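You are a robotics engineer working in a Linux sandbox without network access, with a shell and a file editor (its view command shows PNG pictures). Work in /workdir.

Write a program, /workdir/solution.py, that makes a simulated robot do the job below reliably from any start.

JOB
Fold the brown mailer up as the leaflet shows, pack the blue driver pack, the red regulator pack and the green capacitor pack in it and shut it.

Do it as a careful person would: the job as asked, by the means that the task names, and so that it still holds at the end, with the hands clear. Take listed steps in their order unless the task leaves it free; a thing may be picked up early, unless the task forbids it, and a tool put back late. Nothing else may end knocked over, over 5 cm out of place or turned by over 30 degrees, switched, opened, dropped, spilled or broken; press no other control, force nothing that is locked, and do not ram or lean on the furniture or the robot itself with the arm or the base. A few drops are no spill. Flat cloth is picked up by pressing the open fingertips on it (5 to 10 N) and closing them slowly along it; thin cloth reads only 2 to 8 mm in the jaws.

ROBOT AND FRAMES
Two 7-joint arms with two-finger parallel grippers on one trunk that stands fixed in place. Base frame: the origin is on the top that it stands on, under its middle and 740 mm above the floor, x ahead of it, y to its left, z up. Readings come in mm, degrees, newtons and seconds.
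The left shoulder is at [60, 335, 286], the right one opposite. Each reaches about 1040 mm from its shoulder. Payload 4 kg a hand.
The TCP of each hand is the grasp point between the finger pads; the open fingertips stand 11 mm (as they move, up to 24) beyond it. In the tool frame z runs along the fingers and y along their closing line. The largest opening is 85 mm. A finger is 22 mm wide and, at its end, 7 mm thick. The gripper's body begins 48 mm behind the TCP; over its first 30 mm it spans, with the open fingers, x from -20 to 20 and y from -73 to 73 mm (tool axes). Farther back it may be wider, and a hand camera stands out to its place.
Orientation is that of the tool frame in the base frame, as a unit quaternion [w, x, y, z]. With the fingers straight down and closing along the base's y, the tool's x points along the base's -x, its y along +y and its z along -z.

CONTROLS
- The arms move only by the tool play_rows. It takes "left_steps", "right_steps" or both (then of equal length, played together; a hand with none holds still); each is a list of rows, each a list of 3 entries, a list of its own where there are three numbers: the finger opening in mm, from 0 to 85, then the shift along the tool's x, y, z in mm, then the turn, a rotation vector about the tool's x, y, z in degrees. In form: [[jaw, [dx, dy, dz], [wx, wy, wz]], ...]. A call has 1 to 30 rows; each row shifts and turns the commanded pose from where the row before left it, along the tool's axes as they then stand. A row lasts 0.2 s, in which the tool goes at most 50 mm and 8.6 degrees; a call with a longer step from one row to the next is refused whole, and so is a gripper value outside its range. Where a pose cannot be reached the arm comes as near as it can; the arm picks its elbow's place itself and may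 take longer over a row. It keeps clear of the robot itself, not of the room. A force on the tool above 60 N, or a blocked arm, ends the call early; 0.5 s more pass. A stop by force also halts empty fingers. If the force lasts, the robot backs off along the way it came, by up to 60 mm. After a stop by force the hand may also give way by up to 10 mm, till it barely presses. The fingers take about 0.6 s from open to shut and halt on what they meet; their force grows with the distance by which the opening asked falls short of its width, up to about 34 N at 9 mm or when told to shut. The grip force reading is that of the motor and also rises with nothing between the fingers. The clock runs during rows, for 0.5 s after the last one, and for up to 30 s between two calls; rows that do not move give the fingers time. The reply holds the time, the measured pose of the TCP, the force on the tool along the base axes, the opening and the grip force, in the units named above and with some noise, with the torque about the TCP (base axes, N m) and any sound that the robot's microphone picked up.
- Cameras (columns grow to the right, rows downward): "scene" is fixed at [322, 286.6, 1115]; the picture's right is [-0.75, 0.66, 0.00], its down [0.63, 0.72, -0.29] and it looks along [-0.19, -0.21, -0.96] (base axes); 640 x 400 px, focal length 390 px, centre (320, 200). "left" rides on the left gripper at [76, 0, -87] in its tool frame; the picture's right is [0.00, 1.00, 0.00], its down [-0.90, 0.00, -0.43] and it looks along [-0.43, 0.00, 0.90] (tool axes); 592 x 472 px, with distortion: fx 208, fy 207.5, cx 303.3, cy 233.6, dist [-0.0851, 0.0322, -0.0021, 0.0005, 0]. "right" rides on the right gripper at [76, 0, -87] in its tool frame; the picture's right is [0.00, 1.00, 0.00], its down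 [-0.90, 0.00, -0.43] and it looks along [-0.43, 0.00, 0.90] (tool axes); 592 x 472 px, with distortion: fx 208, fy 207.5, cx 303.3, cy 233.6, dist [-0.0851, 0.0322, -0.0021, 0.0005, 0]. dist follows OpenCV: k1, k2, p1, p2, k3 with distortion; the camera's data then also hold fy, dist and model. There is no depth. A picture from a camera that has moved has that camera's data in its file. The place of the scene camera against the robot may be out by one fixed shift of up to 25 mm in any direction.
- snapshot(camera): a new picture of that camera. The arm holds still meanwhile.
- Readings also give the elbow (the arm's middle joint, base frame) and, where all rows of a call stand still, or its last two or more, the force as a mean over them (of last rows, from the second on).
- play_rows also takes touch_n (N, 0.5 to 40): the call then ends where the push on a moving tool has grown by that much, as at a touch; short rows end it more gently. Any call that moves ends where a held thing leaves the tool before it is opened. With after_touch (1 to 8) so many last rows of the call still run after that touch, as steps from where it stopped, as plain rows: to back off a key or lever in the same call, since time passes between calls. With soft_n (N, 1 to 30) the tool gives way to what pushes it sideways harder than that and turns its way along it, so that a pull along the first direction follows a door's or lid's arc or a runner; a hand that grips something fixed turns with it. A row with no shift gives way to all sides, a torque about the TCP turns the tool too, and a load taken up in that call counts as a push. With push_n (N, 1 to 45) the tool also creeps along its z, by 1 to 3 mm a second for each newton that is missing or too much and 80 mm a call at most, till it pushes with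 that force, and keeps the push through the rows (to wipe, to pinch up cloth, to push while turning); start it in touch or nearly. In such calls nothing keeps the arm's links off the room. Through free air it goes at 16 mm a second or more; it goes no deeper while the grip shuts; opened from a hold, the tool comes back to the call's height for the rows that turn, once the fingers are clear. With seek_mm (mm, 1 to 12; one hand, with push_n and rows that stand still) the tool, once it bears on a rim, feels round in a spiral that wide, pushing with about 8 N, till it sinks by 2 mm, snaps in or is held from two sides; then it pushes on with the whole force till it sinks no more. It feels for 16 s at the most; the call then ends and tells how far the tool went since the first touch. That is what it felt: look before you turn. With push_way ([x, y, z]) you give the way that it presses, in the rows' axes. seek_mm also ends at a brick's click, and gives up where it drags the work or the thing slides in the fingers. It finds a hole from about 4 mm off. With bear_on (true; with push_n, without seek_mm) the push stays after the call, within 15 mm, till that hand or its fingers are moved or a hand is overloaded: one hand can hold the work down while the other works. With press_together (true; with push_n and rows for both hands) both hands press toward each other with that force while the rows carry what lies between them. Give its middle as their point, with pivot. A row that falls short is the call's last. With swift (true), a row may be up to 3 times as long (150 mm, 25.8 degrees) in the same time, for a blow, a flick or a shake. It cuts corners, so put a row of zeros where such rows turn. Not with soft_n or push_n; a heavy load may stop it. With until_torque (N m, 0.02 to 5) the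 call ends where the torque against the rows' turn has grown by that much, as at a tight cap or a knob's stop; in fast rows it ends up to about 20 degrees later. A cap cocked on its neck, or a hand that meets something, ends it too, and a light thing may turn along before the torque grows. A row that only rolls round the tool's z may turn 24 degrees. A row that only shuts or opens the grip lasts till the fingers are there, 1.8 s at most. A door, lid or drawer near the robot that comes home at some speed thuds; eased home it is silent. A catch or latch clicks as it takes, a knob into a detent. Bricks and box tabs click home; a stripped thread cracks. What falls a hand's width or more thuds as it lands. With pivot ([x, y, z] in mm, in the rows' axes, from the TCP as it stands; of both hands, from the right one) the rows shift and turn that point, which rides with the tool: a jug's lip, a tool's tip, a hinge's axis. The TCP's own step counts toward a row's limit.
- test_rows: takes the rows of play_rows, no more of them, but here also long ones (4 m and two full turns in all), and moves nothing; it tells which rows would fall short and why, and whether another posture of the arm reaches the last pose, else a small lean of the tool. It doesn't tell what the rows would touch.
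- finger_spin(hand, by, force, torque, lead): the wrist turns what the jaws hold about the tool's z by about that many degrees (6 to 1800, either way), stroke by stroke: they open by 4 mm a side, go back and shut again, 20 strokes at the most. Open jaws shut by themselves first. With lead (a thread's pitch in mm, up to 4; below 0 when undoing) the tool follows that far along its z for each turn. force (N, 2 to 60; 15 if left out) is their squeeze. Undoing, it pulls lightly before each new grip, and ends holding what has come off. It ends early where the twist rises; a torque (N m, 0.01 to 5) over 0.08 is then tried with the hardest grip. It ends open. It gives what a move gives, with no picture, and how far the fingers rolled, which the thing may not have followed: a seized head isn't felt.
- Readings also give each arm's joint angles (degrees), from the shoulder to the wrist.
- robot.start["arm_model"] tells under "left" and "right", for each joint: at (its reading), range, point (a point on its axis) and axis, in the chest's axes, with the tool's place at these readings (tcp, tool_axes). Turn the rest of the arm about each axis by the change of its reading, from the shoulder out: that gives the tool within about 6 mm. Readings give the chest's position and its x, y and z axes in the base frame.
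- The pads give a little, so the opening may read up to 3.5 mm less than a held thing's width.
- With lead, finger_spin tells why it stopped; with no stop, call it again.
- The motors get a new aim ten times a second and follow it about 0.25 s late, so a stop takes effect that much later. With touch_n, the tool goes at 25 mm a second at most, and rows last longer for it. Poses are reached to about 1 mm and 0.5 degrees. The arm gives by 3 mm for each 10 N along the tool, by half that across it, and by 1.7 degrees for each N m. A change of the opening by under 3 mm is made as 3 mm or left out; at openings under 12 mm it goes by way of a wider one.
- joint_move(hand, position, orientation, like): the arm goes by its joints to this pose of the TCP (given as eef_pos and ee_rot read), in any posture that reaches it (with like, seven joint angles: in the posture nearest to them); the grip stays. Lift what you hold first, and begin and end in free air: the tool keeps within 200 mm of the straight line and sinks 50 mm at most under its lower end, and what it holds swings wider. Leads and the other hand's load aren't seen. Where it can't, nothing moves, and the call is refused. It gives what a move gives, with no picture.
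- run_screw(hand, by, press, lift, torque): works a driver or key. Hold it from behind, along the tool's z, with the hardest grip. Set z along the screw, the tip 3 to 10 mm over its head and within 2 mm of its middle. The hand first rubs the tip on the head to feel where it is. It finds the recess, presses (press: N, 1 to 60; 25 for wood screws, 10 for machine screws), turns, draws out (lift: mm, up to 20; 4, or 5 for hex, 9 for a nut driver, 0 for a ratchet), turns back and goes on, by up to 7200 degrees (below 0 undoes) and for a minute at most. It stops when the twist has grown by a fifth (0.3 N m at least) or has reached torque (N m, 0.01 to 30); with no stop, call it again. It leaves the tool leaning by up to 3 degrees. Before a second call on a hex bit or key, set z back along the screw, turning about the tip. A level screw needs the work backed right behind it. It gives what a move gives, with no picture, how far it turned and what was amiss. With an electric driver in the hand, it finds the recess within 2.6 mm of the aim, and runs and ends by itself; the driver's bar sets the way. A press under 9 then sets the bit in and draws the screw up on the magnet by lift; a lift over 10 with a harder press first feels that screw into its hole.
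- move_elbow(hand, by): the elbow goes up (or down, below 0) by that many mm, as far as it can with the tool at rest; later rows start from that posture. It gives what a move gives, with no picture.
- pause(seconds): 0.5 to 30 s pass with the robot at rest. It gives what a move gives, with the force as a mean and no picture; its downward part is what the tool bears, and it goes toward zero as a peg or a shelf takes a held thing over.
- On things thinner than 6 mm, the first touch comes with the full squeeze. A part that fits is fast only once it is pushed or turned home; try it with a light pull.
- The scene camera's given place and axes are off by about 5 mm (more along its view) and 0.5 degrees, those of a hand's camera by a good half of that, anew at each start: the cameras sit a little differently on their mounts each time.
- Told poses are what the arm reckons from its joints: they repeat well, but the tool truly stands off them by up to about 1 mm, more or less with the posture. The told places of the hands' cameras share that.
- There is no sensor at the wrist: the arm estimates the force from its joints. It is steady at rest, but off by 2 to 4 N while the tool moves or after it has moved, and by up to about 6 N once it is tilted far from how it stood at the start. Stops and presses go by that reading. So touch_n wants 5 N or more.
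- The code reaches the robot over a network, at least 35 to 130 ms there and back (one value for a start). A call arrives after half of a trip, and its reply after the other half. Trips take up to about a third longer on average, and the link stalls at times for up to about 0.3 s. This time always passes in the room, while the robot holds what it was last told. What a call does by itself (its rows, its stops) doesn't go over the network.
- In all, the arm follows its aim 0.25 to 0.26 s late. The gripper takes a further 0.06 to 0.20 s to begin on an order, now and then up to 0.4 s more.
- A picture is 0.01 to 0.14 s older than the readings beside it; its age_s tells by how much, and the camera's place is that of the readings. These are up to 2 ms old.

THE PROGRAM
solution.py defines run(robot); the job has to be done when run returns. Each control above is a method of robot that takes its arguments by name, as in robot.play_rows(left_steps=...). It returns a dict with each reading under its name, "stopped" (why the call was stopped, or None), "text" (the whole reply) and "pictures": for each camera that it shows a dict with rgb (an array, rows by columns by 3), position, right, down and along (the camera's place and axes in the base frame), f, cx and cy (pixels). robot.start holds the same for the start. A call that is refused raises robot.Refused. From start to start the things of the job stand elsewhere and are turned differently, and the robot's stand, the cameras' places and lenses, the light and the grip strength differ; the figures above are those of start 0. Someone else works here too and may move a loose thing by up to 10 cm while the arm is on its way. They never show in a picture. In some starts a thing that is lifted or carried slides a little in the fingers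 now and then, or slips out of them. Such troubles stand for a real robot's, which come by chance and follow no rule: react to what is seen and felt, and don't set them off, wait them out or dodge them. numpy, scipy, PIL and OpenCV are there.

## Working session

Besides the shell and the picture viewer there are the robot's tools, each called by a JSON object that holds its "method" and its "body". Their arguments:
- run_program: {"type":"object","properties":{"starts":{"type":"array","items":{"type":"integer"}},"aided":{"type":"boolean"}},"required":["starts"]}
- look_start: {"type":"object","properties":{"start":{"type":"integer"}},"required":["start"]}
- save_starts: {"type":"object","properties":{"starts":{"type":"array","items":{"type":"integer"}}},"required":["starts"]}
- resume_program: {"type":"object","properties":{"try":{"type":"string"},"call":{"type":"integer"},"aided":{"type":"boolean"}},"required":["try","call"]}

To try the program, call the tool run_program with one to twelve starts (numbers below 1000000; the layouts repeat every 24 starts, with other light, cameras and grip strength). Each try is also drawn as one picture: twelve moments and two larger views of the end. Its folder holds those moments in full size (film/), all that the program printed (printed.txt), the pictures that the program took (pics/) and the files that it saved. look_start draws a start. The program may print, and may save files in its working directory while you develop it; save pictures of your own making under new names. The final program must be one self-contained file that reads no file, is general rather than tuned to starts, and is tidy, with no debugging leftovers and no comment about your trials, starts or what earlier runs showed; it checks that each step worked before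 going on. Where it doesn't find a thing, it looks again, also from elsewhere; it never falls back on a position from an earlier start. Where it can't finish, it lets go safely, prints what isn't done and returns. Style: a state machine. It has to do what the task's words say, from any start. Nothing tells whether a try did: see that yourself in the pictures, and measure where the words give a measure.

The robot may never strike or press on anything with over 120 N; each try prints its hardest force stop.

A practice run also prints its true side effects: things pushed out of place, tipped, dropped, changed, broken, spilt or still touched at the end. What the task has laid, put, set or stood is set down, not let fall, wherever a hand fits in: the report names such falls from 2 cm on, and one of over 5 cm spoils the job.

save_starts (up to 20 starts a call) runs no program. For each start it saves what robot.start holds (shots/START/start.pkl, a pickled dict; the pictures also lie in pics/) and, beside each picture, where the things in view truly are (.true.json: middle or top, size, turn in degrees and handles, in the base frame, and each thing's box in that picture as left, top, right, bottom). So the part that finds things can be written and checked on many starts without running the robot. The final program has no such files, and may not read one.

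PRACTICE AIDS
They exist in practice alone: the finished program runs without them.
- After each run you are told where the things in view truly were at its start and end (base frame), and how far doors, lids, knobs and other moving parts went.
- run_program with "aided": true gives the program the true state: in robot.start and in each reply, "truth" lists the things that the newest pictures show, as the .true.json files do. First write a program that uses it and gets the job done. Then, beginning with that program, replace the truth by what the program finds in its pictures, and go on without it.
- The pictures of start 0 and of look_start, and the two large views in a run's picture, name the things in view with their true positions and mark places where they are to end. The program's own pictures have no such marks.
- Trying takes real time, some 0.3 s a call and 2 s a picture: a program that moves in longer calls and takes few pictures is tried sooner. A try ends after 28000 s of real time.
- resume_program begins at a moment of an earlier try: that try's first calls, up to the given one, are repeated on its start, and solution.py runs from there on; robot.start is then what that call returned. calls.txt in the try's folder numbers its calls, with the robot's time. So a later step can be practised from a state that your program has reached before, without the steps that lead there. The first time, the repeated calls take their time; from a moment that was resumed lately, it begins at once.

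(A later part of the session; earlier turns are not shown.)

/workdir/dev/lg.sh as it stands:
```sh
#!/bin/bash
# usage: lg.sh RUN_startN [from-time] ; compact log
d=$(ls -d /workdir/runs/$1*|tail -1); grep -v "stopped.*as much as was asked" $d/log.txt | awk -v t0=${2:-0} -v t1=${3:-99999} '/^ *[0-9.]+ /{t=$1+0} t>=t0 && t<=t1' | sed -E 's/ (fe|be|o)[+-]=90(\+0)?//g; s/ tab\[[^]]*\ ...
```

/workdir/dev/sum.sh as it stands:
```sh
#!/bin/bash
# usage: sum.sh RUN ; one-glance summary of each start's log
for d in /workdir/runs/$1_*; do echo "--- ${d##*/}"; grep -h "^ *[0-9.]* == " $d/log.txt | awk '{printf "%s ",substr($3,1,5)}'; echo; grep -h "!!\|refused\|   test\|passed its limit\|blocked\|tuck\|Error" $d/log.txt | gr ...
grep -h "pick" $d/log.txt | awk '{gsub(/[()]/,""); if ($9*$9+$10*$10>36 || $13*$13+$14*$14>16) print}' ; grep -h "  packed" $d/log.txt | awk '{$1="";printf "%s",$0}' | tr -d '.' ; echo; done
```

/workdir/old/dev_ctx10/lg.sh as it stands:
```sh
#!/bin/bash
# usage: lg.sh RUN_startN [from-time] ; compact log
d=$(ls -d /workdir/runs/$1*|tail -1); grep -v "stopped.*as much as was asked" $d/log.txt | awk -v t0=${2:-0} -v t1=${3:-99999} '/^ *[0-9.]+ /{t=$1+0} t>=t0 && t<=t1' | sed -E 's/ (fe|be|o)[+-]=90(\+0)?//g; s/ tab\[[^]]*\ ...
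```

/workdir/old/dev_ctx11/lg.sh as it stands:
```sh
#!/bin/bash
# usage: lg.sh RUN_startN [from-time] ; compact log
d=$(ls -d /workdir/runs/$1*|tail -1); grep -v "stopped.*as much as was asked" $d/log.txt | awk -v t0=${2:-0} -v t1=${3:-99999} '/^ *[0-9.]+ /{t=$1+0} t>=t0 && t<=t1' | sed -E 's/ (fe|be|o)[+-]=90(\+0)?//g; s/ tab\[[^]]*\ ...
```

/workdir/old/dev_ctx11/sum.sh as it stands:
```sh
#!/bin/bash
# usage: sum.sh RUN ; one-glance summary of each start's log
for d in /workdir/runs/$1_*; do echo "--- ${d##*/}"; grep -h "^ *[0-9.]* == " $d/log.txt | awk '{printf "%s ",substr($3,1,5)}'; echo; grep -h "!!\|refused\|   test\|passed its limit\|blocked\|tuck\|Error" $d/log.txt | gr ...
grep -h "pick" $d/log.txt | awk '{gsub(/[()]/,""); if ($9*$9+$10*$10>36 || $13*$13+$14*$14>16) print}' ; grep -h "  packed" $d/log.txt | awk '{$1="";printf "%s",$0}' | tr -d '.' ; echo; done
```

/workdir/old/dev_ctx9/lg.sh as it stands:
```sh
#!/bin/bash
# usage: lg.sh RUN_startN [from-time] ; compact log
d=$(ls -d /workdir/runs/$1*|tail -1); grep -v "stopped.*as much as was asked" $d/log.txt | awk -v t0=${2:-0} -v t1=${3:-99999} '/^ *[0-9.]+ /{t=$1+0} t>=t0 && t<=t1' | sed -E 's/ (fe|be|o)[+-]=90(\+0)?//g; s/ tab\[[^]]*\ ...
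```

{"method": "run_program", "body": {"starts": [244,243,245,246,247,248,249,238], "aided": true}}

```text
start 244: the program ran to its end; ended at 1089 s after 443 calls; force stops 0; side effects: none; picture: runs/072_start244/film.png
truly, at the start (base frame, mm): brown mailer middle [197.0, 367.0, 2.0], turned -100.0 degrees; blue driver pack middle [46.0, 730.0, 11.0], turned -81.0 degrees; brown mailer inside top [200.0, 366.0, 3.0], turned -100.0 degrees; red regulator pack middle [228.0, 41.0, 11.0], turned 120.0 degrees; green capacitor pack middle [306.0, 679.0, 11.0], turned 46.0 degrees; leaflet middle [482.0, -429.0, 133.0], turned -90.0 degrees; leaflet middle [512.0, 729.0, 133.0], turned -93.0 degrees; card divider middle [246.0, -200.0, 48.0], turned -90.0 degrees; brown mailer left lid wing middle [397.0, 445.0, 2.0], turned to 0.0 degrees (shut 90.0, open 0.0); brown mailer left back ear middle [308.0, 470.0, 2.0], turned to 0.0 degrees (shut 90.0, open 0.0); brown mailer left inner wall middle [232.0, 569.0, 2.0], turned to 0.0 degrees (shut 90.0, open 0.0); brown mailer left wall top middle [226.0, 533.0, 2.0], turned to 0.0 degrees (shut 90.0, open 0.0); grid tote middle [180.0, -430.0, 36.0], turned -90.0 degrees; brown mailer left outer wall middle [220.0, 497.0, 2.0], turned to -0.0 degrees (shut 90.0, open 0.0); brown mailer lid middle [377.0, 335.0, 2.0], turned to -0.0 degrees (shut 90.0, open 0.0); yellow stick lamp middle [244.0, -611.0, 63.0], turned 70.0 degrees
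truly, at the end (base frame, mm): brown mailer left wall top middle [484.0, 298.0, 69.0], turned to 83.3 degrees (shut 90.0, open 0.0); brown mailer lid middle [399.0, 255.0, 66.0], turned to 91.4 degrees (shut 90.0, open 0.0); brown mailer back wall middle [425.0, 203.0, 35.0], turned to 90.8 degrees (shut 90.0, open 0.0); brown mailer front wall middle [373.0, 308.0, 35.0], turned to 89.5 degrees (shut 90.0, open 0.0); brown mailer right wall top middle [314.0, 213.0, 69.0], turned to 87.4 degrees (shut 90.0, open 0.0); brown mailer left lid wing middle [478.0, 293.0, 41.0], turned to 90.0 degrees (shut 90.0, open 0.0); brown mailer left inner wall middle [481.0, 296.0, 36.0], turned to 96.0 degrees (shut 90.0, open 0.0); brown mailer left outer wall middle [487.0, 299.0, 35.0], turned to 89.6 degrees (shut 90.0, open 0.0); brown mailer right inner wall middle [317.0, 214.0, 36.0], turned to 92.0 degrees (shut 90.0, open 0.0); brown mailer right outer wall middle [311.0, 211.0, 35.0], turned to 89.6 degrees (shut 90.0, open 0.0)
truly, parts that move: brown mailer left lid wing turns from 90 (shut) to 0 (open) degrees: 0 at the start, 0 to 153.2 on the way, 90 at the end; brown mailer left back ear turns from 90 (shut) to 0 (open) degrees: 0 at the start, 0 to 149.5 on the way, 89.5 at the end; brown mailer left inner wall turns from 90 (shut) to 0 (open) degrees: 0 at the start, 0 to 99 on the way, 96 at the end; brown mailer left wall top turns from 90 (shut) to 0 (open) degrees: 0 at the start, 0 to 99.7 on the way, 83.3 at the end; brown mailer left outer wall turns from 90 (shut) to 0 (open) degrees: -0 at the start, -0 to 90.3 on the way, 89.6 at the end; brown mailer lid turns from 90 (shut) to 0 (open) degrees: -0 at the start, -39.4 to 91.5 on the way, 91.4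 at the end; brown mailer tuck flap turns from 90 (shut) to 0 (open) degrees: -0 at the start, -0 to 126.9 on the way, 88.2 at the end; brown mailer back wall turns from 90 (shut) to 0 (open) degrees: -0 at the start, -0 to 130.6 on the way, 90.8 at the end
The mailer is folded, packed and shut.

start 243: the program ran to its end; ended at 991 s after 422 calls; force stops 0; side effects: none; picture: runs/072_start243/film.png
truly, at the start (base frame, mm): brown mailer middle [280.0, -150.0, 2.0], turned 123.0 degrees; blue driver pack middle [231.0, -439.0, 11.0], turned 179.0 degrees; brown mailer inside top [277.0, -152.0, 3.0], turned 123.0 degrees; red regulator pack middle [168.0, 283.0, 11.0], turned 6.0 degrees; green capacitor pack middle [145.0, -556.0, 11.0], turned -153.0 degrees; brown mailer front wall middle [357.0, -99.0, 2.0], turned to 0.0 degrees (shut 90.0, open 0.0); brown mailer right front ear middle [289.0, 1.0, 2.0], turned to -0.0 degrees (shut 90.0, open 0.0); brown mailer right outer wall middle [207.0, -40.0, 2.0], turned to -0.0 degrees (shut 90.0, open 0.0); brown mailer left front ear middle [423.0, -201.0, 2.0], turned to -0.0 degrees (shut 90.0, open 0.0); brown mailer right wall top middle [187.0, -9.0, 2.0], turned to 0.0 degrees (shut 90.0, open 0.0); brown mailer right inner wall middle [167.0, 21.0, 2.0], turned to 0.0 degrees (shut 90.0, open 0.0); brown mailer left outer wall middle [353.0, -260.0, 2.0], turned to -0.0 degrees (shut 90.0, open 0.0); brown mailer back wall middle [203.0, -201.0, 2.0], turned to -0.0 degrees (shut 90.0, open 0.0); brown mailer right back ear middle [137.0, -99.0, 2.0], turned to 0.0 degrees (shut 90.0, open 0.0); brown mailer left wall top middle [373.0, -291.0, 2.0], turned to 0.0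 degrees (shut 90.0, open 0.0); brown mailer left back ear middle [271.0, -302.0, 2.0], turned to 0.0 degrees (shut 90.0, open 0.0)
truly, at the end (base frame, mm): brown mailer right wall top middle [335.0, 82.0, 69.0], turned to 85.6 degrees (shut 90.0, open 0.0); brown mailer left wall top middle [360.0, -107.0, 69.0], turned to 89.1 degrees (shut 90.0, open 0.0); brown mailer lid middle [347.0, -13.0, 66.0], turned to 91.1 degrees (shut 90.0, open 0.0); brown mailer right lid wing middle [335.0, 74.0, 41.0], turned to 89.5 degrees (shut 90.0, open 0.0); brown mailer left lid wing middle [358.0, -99.0, 41.0], turned to 89.9 degrees (shut 90.0, open 0.0); brown mailer right inner wall middle [336.0, 78.0, 36.0], turned to 93.8 degrees (shut 90.0, open 0.0); brown mailer right outer wall middle [335.0, 85.0, 35.0], turned to 89.6 degrees (shut 90.0, open 0.0); brown mailer left outer wall middle [360.0, -110.0, 35.0], turned to 89.6 degrees (shut 90.0, open 0.0); brown mailer left inner wall middle [359.0, -103.0, 36.0], turned to 90.3 degrees (shut 90.0, open 0.0); brown mailer back wall middle [290.0, -20.0, 35.0], turned to 91.1 degrees (shut 90.0, open 0.0); brown mailer front wall middle [407.0, -5.0, 35.0], turned to 89.3 degrees (shut 90.0, open 0.0); brown mailer tuck flap middle [404.0, -5.0, 34.0], turned to 88.5 degrees (shut 90.0, open 0.0)
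truly, parts that move: brown mailer front wall turns from 90 (shut) to 0 (open) degrees: 0 at the start, 0 to 150.8 on the way, 89.3 at the end; brown mailer right front ear turns from 90 (shut) to 0 (open) degrees: -0 at the start, -43.3 to 154.9 on the way, 89.5 at the end; brown mailer right outer wall turns from 90 (shut) to 0 (open) degrees: -0 at the start, -0 to 90.4 on the way, 89.6 at the end; brown mailer left front ear turns from 90 (shut) to 0 (open) degrees: -0 at the start, -43.3 to 156.2 on the way, 89.5 at the end; brown mailer right wall top turns from 90 (shut) to 0 (open) degrees: 0 at the start, 0 to 99.6 on the way, 85.6 at the end; brown mailer right inner wall turns from 90 (shut) to 0 (open) degrees: 0 at the start, 0 to 99.3 on the way, 93.8 at the end; brown mailer left outer wall turns from 90 (shut) to 0 (open) degrees: -0 at the start, -0 to 90.3 on the way, 89.6 at the end; brown mailer back wall turns from 90 (shut) to 0 (open) degrees: -0 at the start, -0 to 132.1 on the way, 91.1 at the end
Trouble with the back wall: it found no way there; nothing moved
Trouble with packing: it found no way there; nothing moved
Trouble with packing: it found no way there; nothing moved
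The mailer is folded, packed and shut.

start 245: the program ran to its end; ended at 951 s after 394 calls; force stops 0; side effects: none; picture: runs/072_start245/film.png
truly, at the start (base frame, mm): brown mailer middle [340.0, -168.0, 2.0], turned 80.0 degrees; blue driver pack middle [115.0, -560.0, 11.0], turned 48.0 degrees; brown mailer inside top [336.0, -167.0, 3.0], turned 80.0 degrees; red regulator pack middle [173.0, 149.0, 11.0], turned -174.0 degrees; green capacitor pack middle [278.0, -595.0, 11.0], turned -70.0 degrees; brown mailer right wall top middle [369.0, -1.0, 2.0], turned to 0.0 degrees (shut 90.0, open 0.0); brown mailer right outer wall middle [363.0, -38.0, 2.0], turned to -0.0 degrees (shut 90.0, open 0.0); brown mailer right inner wall middle [375.0, 34.0, 2.0], turned to 0.0 degrees (shut 90.0, open 0.0); brown mailer right front ear middle [451.0, -64.0, 2.0], turned to -0.0 degrees (shut 90.0, open 0.0); brown mailer right back ear middle [271.0, -32.0, 2.0], turned to 0.0 degrees (shut 90.0, open 0.0); brown mailer front wall middle [431.0, -184.0, 2.0], turned to 0.0 degrees (shut 90.0, open 0.0); brown mailer back wall middle [248.0, -152.0, 2.0], turned to -0.0 degrees (shut 90.0, open 0.0); brown mailer right lid wing middle [178.0, -25.0, 2.0], turned to 0.0 degrees (shut 90.0, open 0.0); brown mailer lid middle [159.0, -136.0, 2.0], turned to -0.0 degrees (shut 90.0, open 0.0); leaflet middle [-114.0, -504.0, 133.0], turned 89.0 degrees; brown mailer left outer wall middle [317.0, -298.0, 2.0], turned to -0.0 degrees (shut 90.0, open 0.0)
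truly, at the end (base frame, mm): brown mailer right wall top middle [457.0, -18.0, 69.0], turned to 86.0 degrees (shut 90.0, open 0.0); brown mailer lid middle [362.0, -14.0, 66.0], turned to 91.4 degrees (shut 90.0, open 0.0); brown mailer left wall top middle [267.0, -12.0, 69.0], turned to 83.0 degrees (shut 90.0, open 0.0); brown mailer back wall middle [364.0, 44.0, 35.0], turned to 90.8 degrees (shut 90.0, open 0.0); brown mailer front wall middle [360.0, -74.0, 35.0], turned to 89.3 degrees (shut 90.0, open 0.0); brown mailer tuck flap middle [361.0, -71.0, 34.0], turned to 88.1 degrees (shut 90.0, open 0.0); brown mailer right inner wall middle [453.0, -17.0, 36.0], turned to 93.4 degrees (shut 90.0, open 0.0); brown mailer right outer wall middle [461.0, -18.0, 35.0], turned to 89.6 degrees (shut 90.0, open 0.0); brown mailer left inner wall middle [271.0, -12.0, 36.0], turned to 96.3 degrees (shut 90.0, open 0.0); brown mailer left outer wall middle [264.0, -12.0, 35.0], turned to 89.6 degrees (shut 90.0, open 0.0); card divider middle [286.0, 400.0, 48.0], turned 90.0 degrees; card divider middle [242.0, 400.0, 48.0], turned 90.0 degrees; card divider middle [198.0, 400.0, 48.0], turned 90.0 degrees; card divider middle [154.0, 400.0, 48.0], turned 90.0 degrees; divider block middle [220.0, 400.0, 13.0], turned 90.0 degrees
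truly, parts that move: brown mailer right wall top turns from 90 (shut) to 0 (open) degrees: 0 at the start, -0.1 to 99.4 on the way, 86 at the end; brown mailer right outer wall turns from 90 (shut) to 0 (open) degrees: -0 at the start, -0.1 to 90.3 on the way, 89.6 at the end; brown mailer right inner wall turns from 90 (shut) to 0 (open) degrees: 0 at the start, 0 to 98.4 on the way, 93.4 at the end; brown mailer right front ear turns from 90 (shut) to 0 (open) degrees: -0 at the start, -54.9 to 152.2 on the way, 89.5 at the end; brown mailer right back ear turns from 90 (shut) to 0 (open) degrees: 0 at the start, 0 to 146.8 on the way, 89.5 at the end; brown mailer front wall turns from 90 (shut) to 0 (open) degrees: 0 at the start, 0 to 154 on the way, 89.3 at the end; brown mailer back wall turns from 90 (shut) to 0 (open) degrees: -0 at the start, -0 to 131.4 on the way, 90.8 at the end; brown mailer right lid wing turns from 90 (shut) to 0 (open) degrees: 0 at the start, 0 to 151.3 on the way, 89.1 at the end
The mailer is folded, packed and shut.

start 246: the program ran to its end; ended at 94 s after 67 calls; force stops 0; side effects: spares regulator is still touched; picture: runs/072_start246/film.png
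truly, at the start (base frame, mm): brown mailer middle [214.0, -44.0, 2.0], turned 60.0 degrees; blue driver pack middle [262.0, -316.0, 11.0], turned -36.0 degrees; brown mailer inside top [210.0, -42.0, 3.0], turned 60.0 degrees; red regulator pack middle [159.0, 314.0, 11.0], turned 70.0 degrees; green capacitor pack middle [211.0, -464.0, 11.0], turned 47.0 degrees; brown mailer right front ear middle [354.0, 14.0, 2.0], turned to -0.0 degrees (shut 90.0, open 0.0); brown mailer front wall middle [293.0, -91.0, 2.0], turned to 0.0 degrees (shut 90.0, open 0.0); brown mailer right outer wall middle [281.0, 70.0, 2.0], turned to -0.0 degrees (shut 90.0, open 0.0); brown mailer right wall top middle [299.0, 101.0, 2.0], turned to 0.0 degrees (shut 90.0, open 0.0); brown mailer right inner wall middle [318.0, 133.0, 2.0], turned to 0.0 degrees (shut 90.0, open 0.0); brown mailer right back ear middle [197.0, 107.0, 2.0], turned to 0.0 degrees (shut 90.0, open 0.0); brown mailer left front ear middle [231.0, -195.0, 2.0], turned to -0.0 degrees (shut 90.0, open 0.0); brown mailer back wall middle [134.0, 3.0, 2.0], turned to -0.0 degrees (shut 90.0, open 0.0); brown mailer left outer wall middle [147.0, -158.0, 2.0], turned to -0.0 degrees (shut 90.0, open 0.0); brown mailer right lid wing middle [112.0, 146.0, 2.0], turned to 0.0 degrees (shut 90.0, open 0.0); brown mailer left wall top middle [128.0, -190.0, 2.0], turned to 0.0 degrees (shut 90.0, open 0.0)
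truly, at the end (base frame, mm): brown mailer middle [214.0, -44.0, 2.0], turned 60.0 degrees; blue driver pack middle [262.0, -316.0, 11.0], turned -36.0 degrees; brown mailer inside top [210.0, -42.0, 3.0], turned 60.0 degrees; red regulator pack middle [172.0, 311.0, 312.0], turned 70.0 degrees; green capacitor pack middle [211.0, -464.0, 11.0], turned 47.0 degrees; card divider middle [148.0, 550.0, 48.0], turned 90.0 degrees; card divider middle [192.0, 550.0, 48.0], turned 90.0 degrees; brown mailer right lid wing middle [112.0, 146.0, 2.0], turned to 0.0 degrees (shut 90.0, open 0.0); card divider middle [104.0, 550.0, 48.0], turned 90.0 degrees; card divider middle [236.0, 550.0, 48.0], turned 90.0 degrees; brown mailer right back ear middle [197.0, 107.0, 2.0], turned to 0.0 degrees (shut 90.0, open 0.0); divider block middle [170.0, 550.0, 13.0], turned 90.0 degrees; brown mailer right inner wall middle [318.0, 133.0, 2.0], turned to 0.0 degrees (shut 90.0, open 0.0); brown mailer right wall top middle [299.0, 101.0, 2.0], turned to 0.0 degrees (shut 90.0, open 0.0); brown mailer right outer wall middle [281.0, 70.0, 2.0], turned to -0.0 degrees (shut 90.0, open 0.0); brown mailer lid middle [55.0, 49.0, 2.0], turned to -0.0 degrees (shut 90.0, open 0.0)
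truly, parts that move: brown mailer right front ear turns from 90 (shut) to 0 (open) degrees: -0 at the start, -0 to -0 on the way, -0 at the end; brown mailer front wall turns from 90 (shut) to 0 (open) degrees: 0 at the start, 0 to 0 on the way, 0 at the end; brown mailer right outer wall turns from 90 (shut) to 0 (open) degrees: -0 at the start, -0 to -0 on the way, -0 at the end; brown mailer right wall top turns from 90 (shut) to 0 (open) degrees: 0 at the start, 0 to 0 on the way, 0 at the end; brown mailer right inner wall turns from 90 (shut) to 0 (open) degrees: 0 at the start, 0 to 0 on the way, 0 at the end; brown mailer right back ear turns from 90 (shut) to 0 (open) degrees: 0 at the start, 0 to 0 on the way, 0 at the end; brown mailer left front ear turns from 90 (shut) to 0 (open) degrees: -0 at the start, -0 to -0 on the way, -0 at the end; brown mailer back wall turns from 90 (shut) to 0 (open) degrees: -0 at the start, -0 to -0 on the way, -0 at the end
Trouble with clearing the work place: it found no way there; nothing moved
Trouble with clearing the work place: it found no way there; nothing moved
Trouble with clearing the work place: it found no way there; nothing moved
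Trouble with clearing the work place: it found no way there; nothing moved
Trouble with clearing the work place: it found no way there; nothing moved
Trouble with clearing the work place: it found no way there; nothing moved
Trouble with clearing the work place: it found no way there; nothing moved

start 247: the program ran to its end; ended at 898 s after 381 calls; force stops 0; side effects: none; picture: runs/072_start247/film.png
truly, at the start (base frame, mm): brown mailer middle [212.0, -130.0, 2.0], turned 59.0 degrees; blue driver pack middle [230.0, -384.0, 11.0], turned -45.0 degrees; brown mailer inside top [208.0, -128.0, 3.0], turned 59.0 degrees; red regulator pack middle [166.0, 235.0, 11.0], turned -24.0 degrees; green capacitor pack middle [183.0, -492.0, 11.0], turned -156.0 degrees; brown mailer left front ear middle [228.0, -281.0, 2.0], turned to -0.0 degrees (shut 90.0, open 0.0); brown mailer right front ear middle [352.0, -73.0, 2.0], turned to -0.0 degrees (shut 90.0, open 0.0); brown mailer right inner wall middle [317.0, 46.0, 2.0], turned to 0.0 degrees (shut 90.0, open 0.0); brown mailer front wall middle [291.0, -177.0, 2.0], turned to 0.0 degrees (shut 90.0, open 0.0); brown mailer right wall top middle [298.0, 15.0, 2.0], turned to 0.0 degrees (shut 90.0, open 0.0); brown mailer right outer wall middle [279.0, -17.0, 2.0], turned to -0.0 degrees (shut 90.0, open 0.0); brown mailer left wall top middle [125.0, -275.0, 2.0], turned to 0.0 degrees (shut 90.0, open 0.0); brown mailer left outer wall middle [144.0, -243.0, 2.0], turned to -0.0 degrees (shut 90.0, open 0.0); brown mailer left inner wall middle [107.0, -306.0, 2.0], turned to 0.0 degrees (shut 90.0, open 0.0)
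truly, at the end (base frame, mm): brown mailer right wall top middle [339.0, 63.0, 69.0], turned to 86.2 degrees (shut 90.0, open 0.0); brown mailer left wall top middle [364.0, -126.0, 69.0], turned to 86.7 degrees (shut 90.0, open 0.0); brown mailer lid middle [351.0, -32.0, 66.0], turned to 91.2 degrees (shut 90.0, open 0.0); brown mailer right lid wing middle [339.0, 55.0, 41.0], turned to 89.5 degrees (shut 90.0, open 0.0); brown mailer left lid wing middle [362.0, -118.0, 41.0], turned to 89.8 degrees (shut 90.0, open 0.0); brown mailer right inner wall middle [339.0, 59.0, 36.0], turned to 93.2 degrees (shut 90.0, open 0.0); brown mailer right outer wall middle [338.0, 66.0, 35.0], turned to 89.6 degrees (shut 90.0, open 0.0); brown mailer left inner wall middle [363.0, -122.0, 36.0], turned to 92.7 degrees (shut 90.0, open 0.0); brown mailer left outer wall middle [364.0, -129.0, 35.0], turned to 89.6 degrees (shut 90.0, open 0.0); brown mailer back wall middle [293.0, -39.0, 35.0], turned to 91.1 degrees (shut 90.0, open 0.0); brown mailer front wall middle [410.0, -24.0, 35.0], turned to 89.3 degrees (shut 90.0, open 0.0); brown mailer tuck flap middle [407.0, -24.0, 34.0], turned to 88.5 degrees (shut 90.0, open 0.0)
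truly, parts that move: brown mailer left front ear turns from 90 (shut) to 0 (open) degrees: -0 at the start, -57 to 154.8 on the way, 89.5 at the end; brown mailer right front ear turns from 90 (shut) to 0 (open) degrees: -0 at the start, -57 to 154 on the way, 89.5 at the end; brown mailer right inner wall turns from 90 (shut) to 0 (open) degrees: 0 at the start, 0 to 98.4 on the way, 93.2 at the end; brown mailer front wall turns from 90 (shut) to 0 (open) degrees: 0 at the start, 0 to 154.6 on the way, 89.3 at the end; brown mailer right wall top turns from 90 (shut) to 0 (open) degrees: 0 at the start, 0 to 99.6 on the way, 86.2 at the end; brown mailer right outer wall turns from 90 (shut) to 0 (open) degrees: -0 at the start, -0.1 to 90.4 on the way, 89.6 at the end; brown mailer left wall top turns from 90 (shut) to 0 (open) degrees: 0 at the start, 0 to 99.4 on the way, 86.7 at the end; brown mailer left outer wall turns from 90 (shut) to 0 (open) degrees: -0 at the start, -0 to 90.2 on the way, 89.6 at the end
The mailer is folded, packed and shut.

start 248: the program ran to its end; ended at 1009 s after 430 calls; force stops 0; side effects: none; picture: runs/072_start248/film.png
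truly, at the start (base frame, mm): brown mailer middle [237.0, 100.0, 2.0], turned 80.0 degrees; blue driver pack middle [40.0, -153.0, 11.0], turned -53.0 degrees; brown mailer inside top [233.0, 100.0, 3.0], turned 80.0 degrees; red regulator pack middle [184.0, 428.0, 11.0], turned 153.0 degrees; green capacitor pack middle [287.0, -204.0, 11.0], turned -93.0 degrees; brown mailer left front ear middle [306.0, -35.0, 2.0], turned to -0.0 degrees (shut 90.0, open 0.0); brown mailer front wall middle [328.0, 84.0, 2.0], turned to 0.0 degrees (shut 90.0, open 0.0); brown mailer left outer wall middle [215.0, -30.0, 2.0], turned to -0.0 degrees (shut 90.0, open 0.0); brown mailer left wall top middle [208.0, -67.0, 2.0], turned to 0.0 degrees (shut 90.0, open 0.0); brown mailer left inner wall middle [202.0, -102.0, 2.0], turned to 0.0 degrees (shut 90.0, open 0.0); brown mailer right front ear middle [348.0, 203.0, 2.0], turned to -0.0 degrees (shut 90.0, open 0.0); brown mailer right inner wall middle [273.0, 302.0, 2.0], turned to 0.0 degrees (shut 90.0, open 0.0); brown mailer right wall top middle [266.0, 266.0, 2.0], turned to 0.0 degrees (shut 90.0, open 0.0); brown mailer left back ear middle [127.0, -4.0, 2.0], turned to 0.0 degrees (shut 90.0, open 0.0); brown mailer right outer wall middle [260.0, 230.0, 2.0], turned to -0.0 degrees (shut 90.0, open 0.0); brown mailer back wall middle [146.0, 116.0, 2.0], turned to -0.0 degrees (shut 90.0, open 0.0)
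truly, at the end (base frame, mm): brown mailer right wall top middle [314.0, 37.0, 69.0], turned to 89.4 degrees (shut 90.0, open 0.0); brown mailer left wall top middle [322.0, -153.0, 69.0], turned to 84.0 degrees (shut 90.0, open 0.0); brown mailer lid middle [318.0, -58.0, 66.0], turned to 91.1 degrees (shut 90.0, open 0.0); brown mailer right lid wing middle [313.0, 29.0, 41.0], turned to 89.7 degrees (shut 90.0, open 0.0); brown mailer left lid wing middle [321.0, -145.0, 41.0], turned to 89.5 degrees (shut 90.0, open 0.0); brown mailer right outer wall middle [314.0, 40.0, 35.0], turned to 89.6 degrees (shut 90.0, open 0.0); brown mailer right inner wall middle [314.0, 33.0, 36.0], turned to 90.0 degrees (shut 90.0, open 0.0); brown mailer left inner wall middle [322.0, -149.0, 36.0], turned to 95.3 degrees (shut 90.0, open 0.0); brown mailer left outer wall middle [322.0, -156.0, 35.0], turned to 89.6 degrees (shut 90.0, open 0.0); brown mailer back wall middle [260.0, -61.0, 35.0], turned to 91.1 degrees (shut 90.0, open 0.0); brown mailer tuck flap middle [374.0, -56.0, 34.0], turned to 88.5 degrees (shut 90.0, open 0.0); brown mailer front wall middle [377.0, -55.0, 35.0], turned to 89.2 degrees (shut 90.0, open 0.0)
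truly, parts that move: brown mailer left front ear turns from 90 (shut) to 0 (open) degrees: -0 at the start, -44.5 to 152.9 on the way, 89.5 at the end; brown mailer front wall turns from 90 (shut) to 0 (open) degrees: 0 at the start, 0 to 151.2 on the way, 89.2 at the end; brown mailer left outer wall turns from 90 (shut) to 0 (open) degrees: -0 at the start, -0 to 90.2 on the way, 89.6 at the end; brown mailer left wall top turns from 90 (shut) to 0 (open) degrees: 0 at the start, 0 to 99.4 on the way, 84 at the end; brown mailer left inner wall turns from 90 (shut) to 0 (open) degrees: 0 at the start, 0 to 98.3 on the way, 95.3 at the end; brown mailer right front ear turns from 90 (shut) to 0 (open) degrees: -0 at the start, -44.5 to 157 on the way, 89.5 at the end; brown mailer right inner wall turns from 90 (shut) to 0 (open) degrees: 0 at the start, 0 to 98.8 on the way, 90 at the end; brown mailer right wall top turns from 90 (shut) to 0 (open) degrees: 0 at the start, 0 to 99.6 on the way, 89.4 at the end
Trouble with clearing the work place: the blue pack is not between the fingers
The mailer is folded, packed and shut.

start 249: the program ran to its end; ended at 981 s after 391 calls; force stops 1, the hardest at 60 N; side effects: none; picture: runs/072_start249/film.png
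truly, at the start (base frame, mm): brown mailer middle [163.0, -75.0, 2.0], turned 55.0 degrees; blue driver pack middle [269.0, -309.0, 11.0], turned -85.0 degrees; brown mailer inside top [160.0, -72.0, 3.0], turned 55.0 degrees; red regulator pack middle [214.0, 319.0, 11.0], turned -162.0 degrees; green capacitor pack middle [188.0, -354.0, 11.0], turned -173.0 degrees; brown mailer right front ear middle [308.0, -29.0, 2.0], turned to -0.0 degrees (shut 90.0, open 0.0); brown mailer right outer wall middle [240.0, 33.0, 2.0], turned to -0.0 degrees (shut 90.0, open 0.0); brown mailer right wall top middle [261.0, 63.0, 2.0], turned to 0.0 degrees (shut 90.0, open 0.0); brown mailer front wall middle [238.0, -128.0, 2.0], turned to 0.0 degrees (shut 90.0, open 0.0); brown mailer right inner wall middle [282.0, 93.0, 2.0], turned to 0.0 degrees (shut 90.0, open 0.0); brown mailer right back ear middle [159.0, 77.0, 2.0], turned to 0.0 degrees (shut 90.0, open 0.0); brown mailer left front ear middle [167.0, -226.0, 2.0], turned to -0.0 degrees (shut 90.0, open 0.0); brown mailer back wall middle [88.0, -21.0, 2.0], turned to -0.0 degrees (shut 90.0, open 0.0)
truly, at the end (base frame, mm): brown mailer right wall top middle [341.0, 78.0, 69.0], turned to 87.6 degrees (shut 90.0, open 0.0); brown mailer left wall top middle [363.0, -111.0, 69.0], turned to 86.5 degrees (shut 90.0, open 0.0); brown mailer lid middle [352.0, -16.0, 66.0], turned to 91.4 degrees (shut 90.0, open 0.0); brown mailer right lid wing middle [341.0, 70.0, 41.0], turned to 89.6 degrees (shut 90.0, open 0.0); brown mailer left lid wing middle [361.0, -102.0, 41.0], turned to 91.1 degrees (shut 90.0, open 0.0); brown mailer right outer wall middle [341.0, 82.0, 35.0], turned to 89.6 degrees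 (shut 90.0, open 0.0); brown mailer right inner wall middle [342.0, 74.0, 36.0], turned to 91.7 degrees (shut 90.0, open 0.0); brown mailer left inner wall middle [363.0, -107.0, 36.0], turned to 92.8 degrees (shut 90.0, open 0.0); brown mailer left outer wall middle [364.0, -114.0, 35.0], turned to 89.6 degrees (shut 90.0, open 0.0); brown mailer back wall middle [294.0, -23.0, 35.0], turned to 90.8 degrees (shut 90.0, open 0.0); brown mailer tuck flap middle [408.0, -10.0, 34.0], turned to 88.2 degrees (shut 90.0, open 0.0); brown mailer front wall middle [411.0, -10.0, 35.0], turned to 89.3 degrees (shut 90.0, open 0.0)
truly, parts that move: brown mailer right front ear turns from 90 (shut) to 0 (open) degrees: -0 at the start, -61.5 to 155.7 on the way, 89.5 at the end; brown mailer right outer wall turns from 90 (shut) to 0 (open) degrees: -0 at the start, -0.1 to 90.4 on the way, 89.6 at the end; brown mailer right wall top turns from 90 (shut) to 0 (open) degrees: 0 at the start, 0 to 99.7 on the way, 87.6 at the end; brown mailer front wall turns from 90 (shut) to 0 (open) degrees: 0 at the start, 0 to 156 on the way, 89.3 at the end; brown mailer right inner wall turns from 90 (shut) to 0 (open) degrees: 0 at the start, 0 to 98.8 on the way, 91.7 at the end; brown mailer right back ear turns from 90 (shut) to 0 (open) degrees: 0 at the start, 0 to 148.9 on the way, 89.5 at the end; brown mailer left front ear turns from 90 (shut) to 0 (open) degrees: -0 at the start, -61.5 to 155.4 on the way, 89.5 at the end; brown mailer back wall turns from 90 (shut) to 0 (open) degrees: -0 at the start, -0 to 131.5 on the way, 90.8 at the end
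Trouble with the front wall: stopped in row 14 (left hand): the force on the tool passed its limit at 60 N (the readings are from after the stop); the commanded pose is now the measured one
The mailer is folded, packed and shut.

start 238: the program ran to its end; ended at 1223 s after 509 calls; force stops 0; side effects: none; picture: runs/072_start238/film.png
truly, at the start (base frame, mm): brown mailer middle [196.0, -93.0, 2.0], turned 76.0 degrees; blue driver pack middle [212.0, -385.0, 11.0], turned -114.0 degrees; brown mailer inside top [192.0, -92.0, 3.0], turned 76.0 degrees; red regulator pack middle [70.0, 150.0, 11.0], turned -1.0 degrees; green capacitor pack middle [14.0, -456.0, 11.0], turned -120.0 degrees; brown mailer right front ear middle [315.0, 1.0, 2.0], turned to -0.0 degrees (shut 90.0, open 0.0); brown mailer front wall middle [285.0, -116.0, 2.0], turned to 0.0 degrees (shut 90.0, open 0.0); brown mailer right outer wall middle [229.0, 34.0, 2.0], turned to -0.0 degrees (shut 90.0, open 0.0); brown mailer right wall top middle [238.0, 70.0, 2.0], turned to 0.0 degrees (shut 90.0, open 0.0); brown mailer right inner wall middle [247.0, 105.0, 2.0], turned to 0.0 degrees (shut 90.0, open 0.0)
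truly, at the end (base frame, mm): brown mailer right wall top middle [238.0, -100.0, 69.0], turned to 89.2 degrees (shut 90.0, open 0.0); brown mailer back wall middle [189.0, 0.0, 35.0], turned to 91.1 degrees (shut 90.0, open 0.0); brown mailer right lid wing middle [232.0, -94.0, 41.0], turned to 90.1 degrees (shut 90.0, open 0.0); brown mailer lid middle [158.0, -49.0, 66.0], turned to 91.2 degrees (shut 90.0, open 0.0); brown mailer left wall top middle [77.0, 2.0, 69.0], turned to 88.5 degrees (shut 90.0, open 0.0); brown mailer right outer wall middle [241.0, -101.0, 35.0], turned to 89.6 degrees (shut 90.0, open 0.0); brown mailer right inner wall middle [235.0, -98.0, 36.0], turned to 90.2 degrees (shut 90.0, open 0.0); brown mailer front wall middle [126.0, -99.0, 35.0], turned to 89.3 degrees (shut 90.0, open 0.0); brown mailer tuck flap middle [128.0, -97.0, 34.0], turned to 88.5 degrees (shut 90.0, open 0.0); brown mailer left inner wall middle [80.0, 0.0, 36.0], turned to 90.9 degrees (shut 90.0, open 0.0); brown mailer left outer wall middle [74.0, 3.0, 35.0], turned to 89.6 degrees (shut 90.0, open 0.0)
truly, parts that move: brown mailer right front ear turns from 90 (shut) to 0 (open) degrees: -0 at the start, -57.7 to 152.3 on the way, 89.5 at the end; brown mailer front wall turns from 90 (shut) to 0 (open) degrees: 0 at the start, 0 to 154.8 on the way, 89.3 at the end; brown mailer right outer wall turns from 90 (shut) to 0 (open) degrees: -0 at the start, -0 to 90.3 on the way, 89.6 at the end; brown mailer right wall top turns from 90 (shut) to 0 (open) degrees: 0 at the start, 0 to 99.6 on the way, 89.2 at the end; brown mailer right inner wall turns from 90 (shut) to 0 (open) degrees: 0 at the start, 0 to 97.8 on the way, 90.2 at the end; brown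 mailer left inner wall turns from 90 (shut) to 0 (open) degrees: 0 at the start, 0 to 99.1 on the way, 90.9 at the end; brown mailer left wall top turns from 90 (shut) to 0 (open) degrees: 0 at the start, 0 to 99.4 on the way, 88.5 at the end; brown mailer left outer wall turns from 90 (shut) to 0 (open) degrees: -0 at the start, -0 to 90.3 on the way, 89.6 at the end
Trouble with finding the things: the blue pack is not to be seen
Trouble with packing: stopped in row 12 (left hand): the held thing left the tool; the commanded pose is now the measured one
Trouble with packing: the pack did not get down to its place
The mailer is folded, packed and shut.
```

```bash
cd /workdir; dev/sum.sh 072 | cut -c1-200; W=220 dev/lg.sh 072_start246; cat runs/072_start246/calls.txt | sed -n 38,67p | tr '\n' ';'
```

```text
--- 072_start238
surve recov make_ make_ make_ front back_ ears ears ears ears recov recov packs packs packs packs flap wings wings lid end 
!! Trouble with finding the things: the blue pack is not to be seen
!! Trouble with packing: stopped in row 12 (left hand): the held thing left the tool; the commanded pose is now the measured one
!! Trouble with packing: the pack did not get down to its place
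1176.3    tuck True L=63 T=119
 red True [-33 8 14] y-90 t 0 green True [26 10 14] y91 t 0 blue True [-1 -8 36] y180 t 0
--- 072_start243
surve make_ front recov back_ back_ ears ears ears ears recov packs recov packs packs packs packs flap wings wings lid end 
   test [ 57.  44.  -1.  36.   1. 100.  -1.] left hand would fall short: row 3 (row 3: joint 6 at its end (1 is at the shoulder); 
   test [ 57.  44.  -1.  36.   1. 100.  -1.] left hand would fall short: row 3 (row 3: joint 6 at its end (1 is at the shoulder); 
   refused joint_move it found no way there; nothing moved
   refused joint_move it found no way there; nothing moved
!! Trouble with the back wall: it found no way there; nothing moved
   refused joint_move it found no way there; nothing moved
   refused joint_move it found no way there; nothing moved
!! Trouble with packing: it found no way there; nothing moved
   refused joint_move it found no way there; nothing moved
   refused joint_move it found no way there; nothing moved
!! Trouble with packing: it found no way there; nothing moved
938.9    tuck True L=65 T=123 o+=90 tab[90.2  1. ]
   pick 579 red left awk 33 w 46.0 +0.6 +5.0 +0.9 > +3.3 +2.6 +0.7 w46.0
 red True [-32 13 14] y-89 t 0 green True [27 11 14] y91 t 0 blue True [-1 -7 36] y180 t 0
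--- 072_start244
surve make_ front back_ ears ears ears ears packs packs packs flap wings wings lid end 
1048.5    tuck True B=91 L=60 T=127 o+=90 w+=89 tab[90.3  0.7]
 red True [-32 8 14] y-90 t 0 green True [27 8 14] y91 t 0 blue True [-1 -9 36] y1 t 0
--- 072_start245
surve make_ front back_ ears ears ears ears packs packs packs flap wings wings lid end 
906.8    tuck True L=62 T=119 o-=90 tab[-90.2   1.3]
 red True [-32 8 14] y89 t 0 green True [27 10 14] y-90 t 0 blue True [-2 -7 36] y179 t 0
--- 072_start246
surve make_ recov recov recov recov recov recov end 
   refused joint_move it found no way there; nothing moved
   refused joint_move it found no way there; nothing moved
!! Trouble with clearing the work place: it found no way there; nothing moved
   refused joint_move it found no way there; nothing moved
   refused joint_move it found no way there; nothing moved
!! Trouble with clearing the work place: it found no way there; nothing moved
   refused joint_move it found no way there; nothing moved
   refused joint_move it found no way there; nothing moved
!! Trouble with clearing the work place: it found no way there; nothing moved
   refused joint_move it found no way there; nothing moved
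   refused joint_move it found no way there; nothing moved
!! Trouble with clearing the work place: it found no way there; nothing moved
   refused joint_move it found no way there; nothing moved
   refused joint_move it found no way there; nothing moved
!! Trouble with clearing the work place: it found no way there; nothing moved
   refused joint_move it found no way there; nothing moved
   refused joint_move it found no way there; nothing moved
!! Trouble with clearing the work place: it found no way there; nothing moved
   refused joint_move it found no way there; nothing moved
   refused joint_move it found no way there; nothing moved
!! Trouble with clearing the work place: it found no way there; nothing moved

--- 072_start247
surve make_ front back_ ears ears ears ears packs packs packs flap wings wings lid end 
846.1    tuck True B=91 L=63 T=119 o+=90 tab[90.3  1. ]
 red True [-31 7 14] y-90 t 0 green True [25 5 14] y90 t 0 blue True [-1 -7 36] y-0 t 0
--- 072_start248
surve make_ recov make_ make_ front back_ ears ears ears ears packs packs packs flap wings wings lid end 
!! Trouble with clearing the work place: the blue pack is not between the fingers
959.3    tuck True L=64 T=119 o+=90 tab[90.3  0.5]
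   pick 73 blue left awk 34 w 40.0 -4.0 +57.4 +1.4 > -3.2 +57.4 +0.9 w85.1
 red True [-31 10 14] y91 t 0 green True [27 8 14] y90 t 0 blue True [-2 -8 36] y-1 t 0
--- 072_start249
surve make_ recov front front back_ ears ears ears ears packs packs packs flap wings wings lid end 
   stopped 75: stopped in row 14 (left hand): the force on the tool passed its limit at 60 N (the readings are from after the stop
!! Trouble with the front wall: stopped in row 14 (left hand): the force on the tool passed its limit at 60 N (the readings are fr
931.8    tuck True B=91 L=64 T=121 o+=90 tab[90.3  0.7]
 red True [-31 9 14] y90 t 0 green True [25 8 14] y90 t 0 blue True [ 0 -6 36] y-1 t 0
  0.0 == survey  |214,-44,2 y60 t0| 
   survey (+0.1 -0.6 -0.5) red(-1.1 +0.2 -0.7) green(+0.4 -1.1 -0.1) blue(+0.6 +0.3 +0.1) far 740.0
 46.9 == make_room  |214,-44,2 y60 t0| 
   far elbow 67 joint_move left [-130.  207.  641.] sw -31
   pick 76 red left awk 45 w 75.0 (-1.1 -0.8 -0.7) > (+0.8 -0.2 -0.6) w74.8
   elbow 80 left by 128 sw -61>-26 [241. 132. 610.] tcp 0.4
   far elbow 83 play_rows left [-132.  404.  653.] sw 7
   refused joint_move it found no way there; nothing moved
   refused joint_move it found no way there; nothing moved
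!! Trouble with clearing the work place: it found no way there; nothing moved
 87.2 == recover  |214,-44,2 y60 t0| 
   far elbow 88 play_rows left [-131.  404.  654.] sw 7
   refused joint_move it found no way there; nothing moved
   refused joint_move it found no way there; nothing moved
!! Trouble with clearing the work place: it found no way there; nothing moved
 88.1 == recover  |214,-44,2 y60 t0| 
   far elbow 89 play_rows left [-131.  404.  654.] sw 7
   refused joint_move it found no way there; nothing moved
   refused joint_move it found no way there; nothing moved
!! Trouble with clearing the work place: it found no way there; nothing moved
 89.2 == recover  |214,-44,2 y60 t0| 
   far elbow 90 play_rows left [-131.  404.  654.] sw 7
   refused joint_move it found no way there; nothing moved
   refused joint_move it found no way there; nothing moved
!! Trouble with clearing the work place: it found no way there; nothing moved
 90.3 == recover  |214,-44,2 y60 t0| 
   far elbow 91 play_rows left [-131.  404.  654.] sw 7
   refused joint_move it found no way there; nothing moved
   refused joint_move it found no way there; nothing moved
!! Trouble with clearing the work place: it found no way there; nothing moved
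 91.4 == recover  |214,-44,2 y60 t0| 
   far elbow 92 play_rows left [-131.  404.  654.] sw 7
   refused joint_move it found no way there; nothing moved
   refused joint_move it found no way there; nothing moved
!! Trouble with clearing the work place: it found no way there; nothing moved
 92.5 == recover  |214,-44,2 y60 t0| 
   far elbow 94 play_rows left [-131.  404.  654.] sw 7
   refused joint_move it found no way there; nothing moved
   refused joint_move it found no way there; nothing moved
!! Trouble with clearing the work place: it found no way there; nothing moved
too many troubles
 93.6 == end recover  |214,-44,2 y60 t0| 
mem 480 MB cpu 7
38 70.8 s play_rows;39 70.9 s snapshot;40 72.4 s play_rows;41 74.8 s play_rows;42 74.9 s snapshot;43 76.5 s play_rows;44 78.0 s play_rows;45 80.2 s move_elbow;46 83.2 s play_rows;47 87.2 s joint_move;48 88.1 s play_rows;49 89.2 s play_rows;50 90.3 s play_rows;51 91.4 s play_rows;52 92.5 s play_rows;53 93.6 s play_rows;
```

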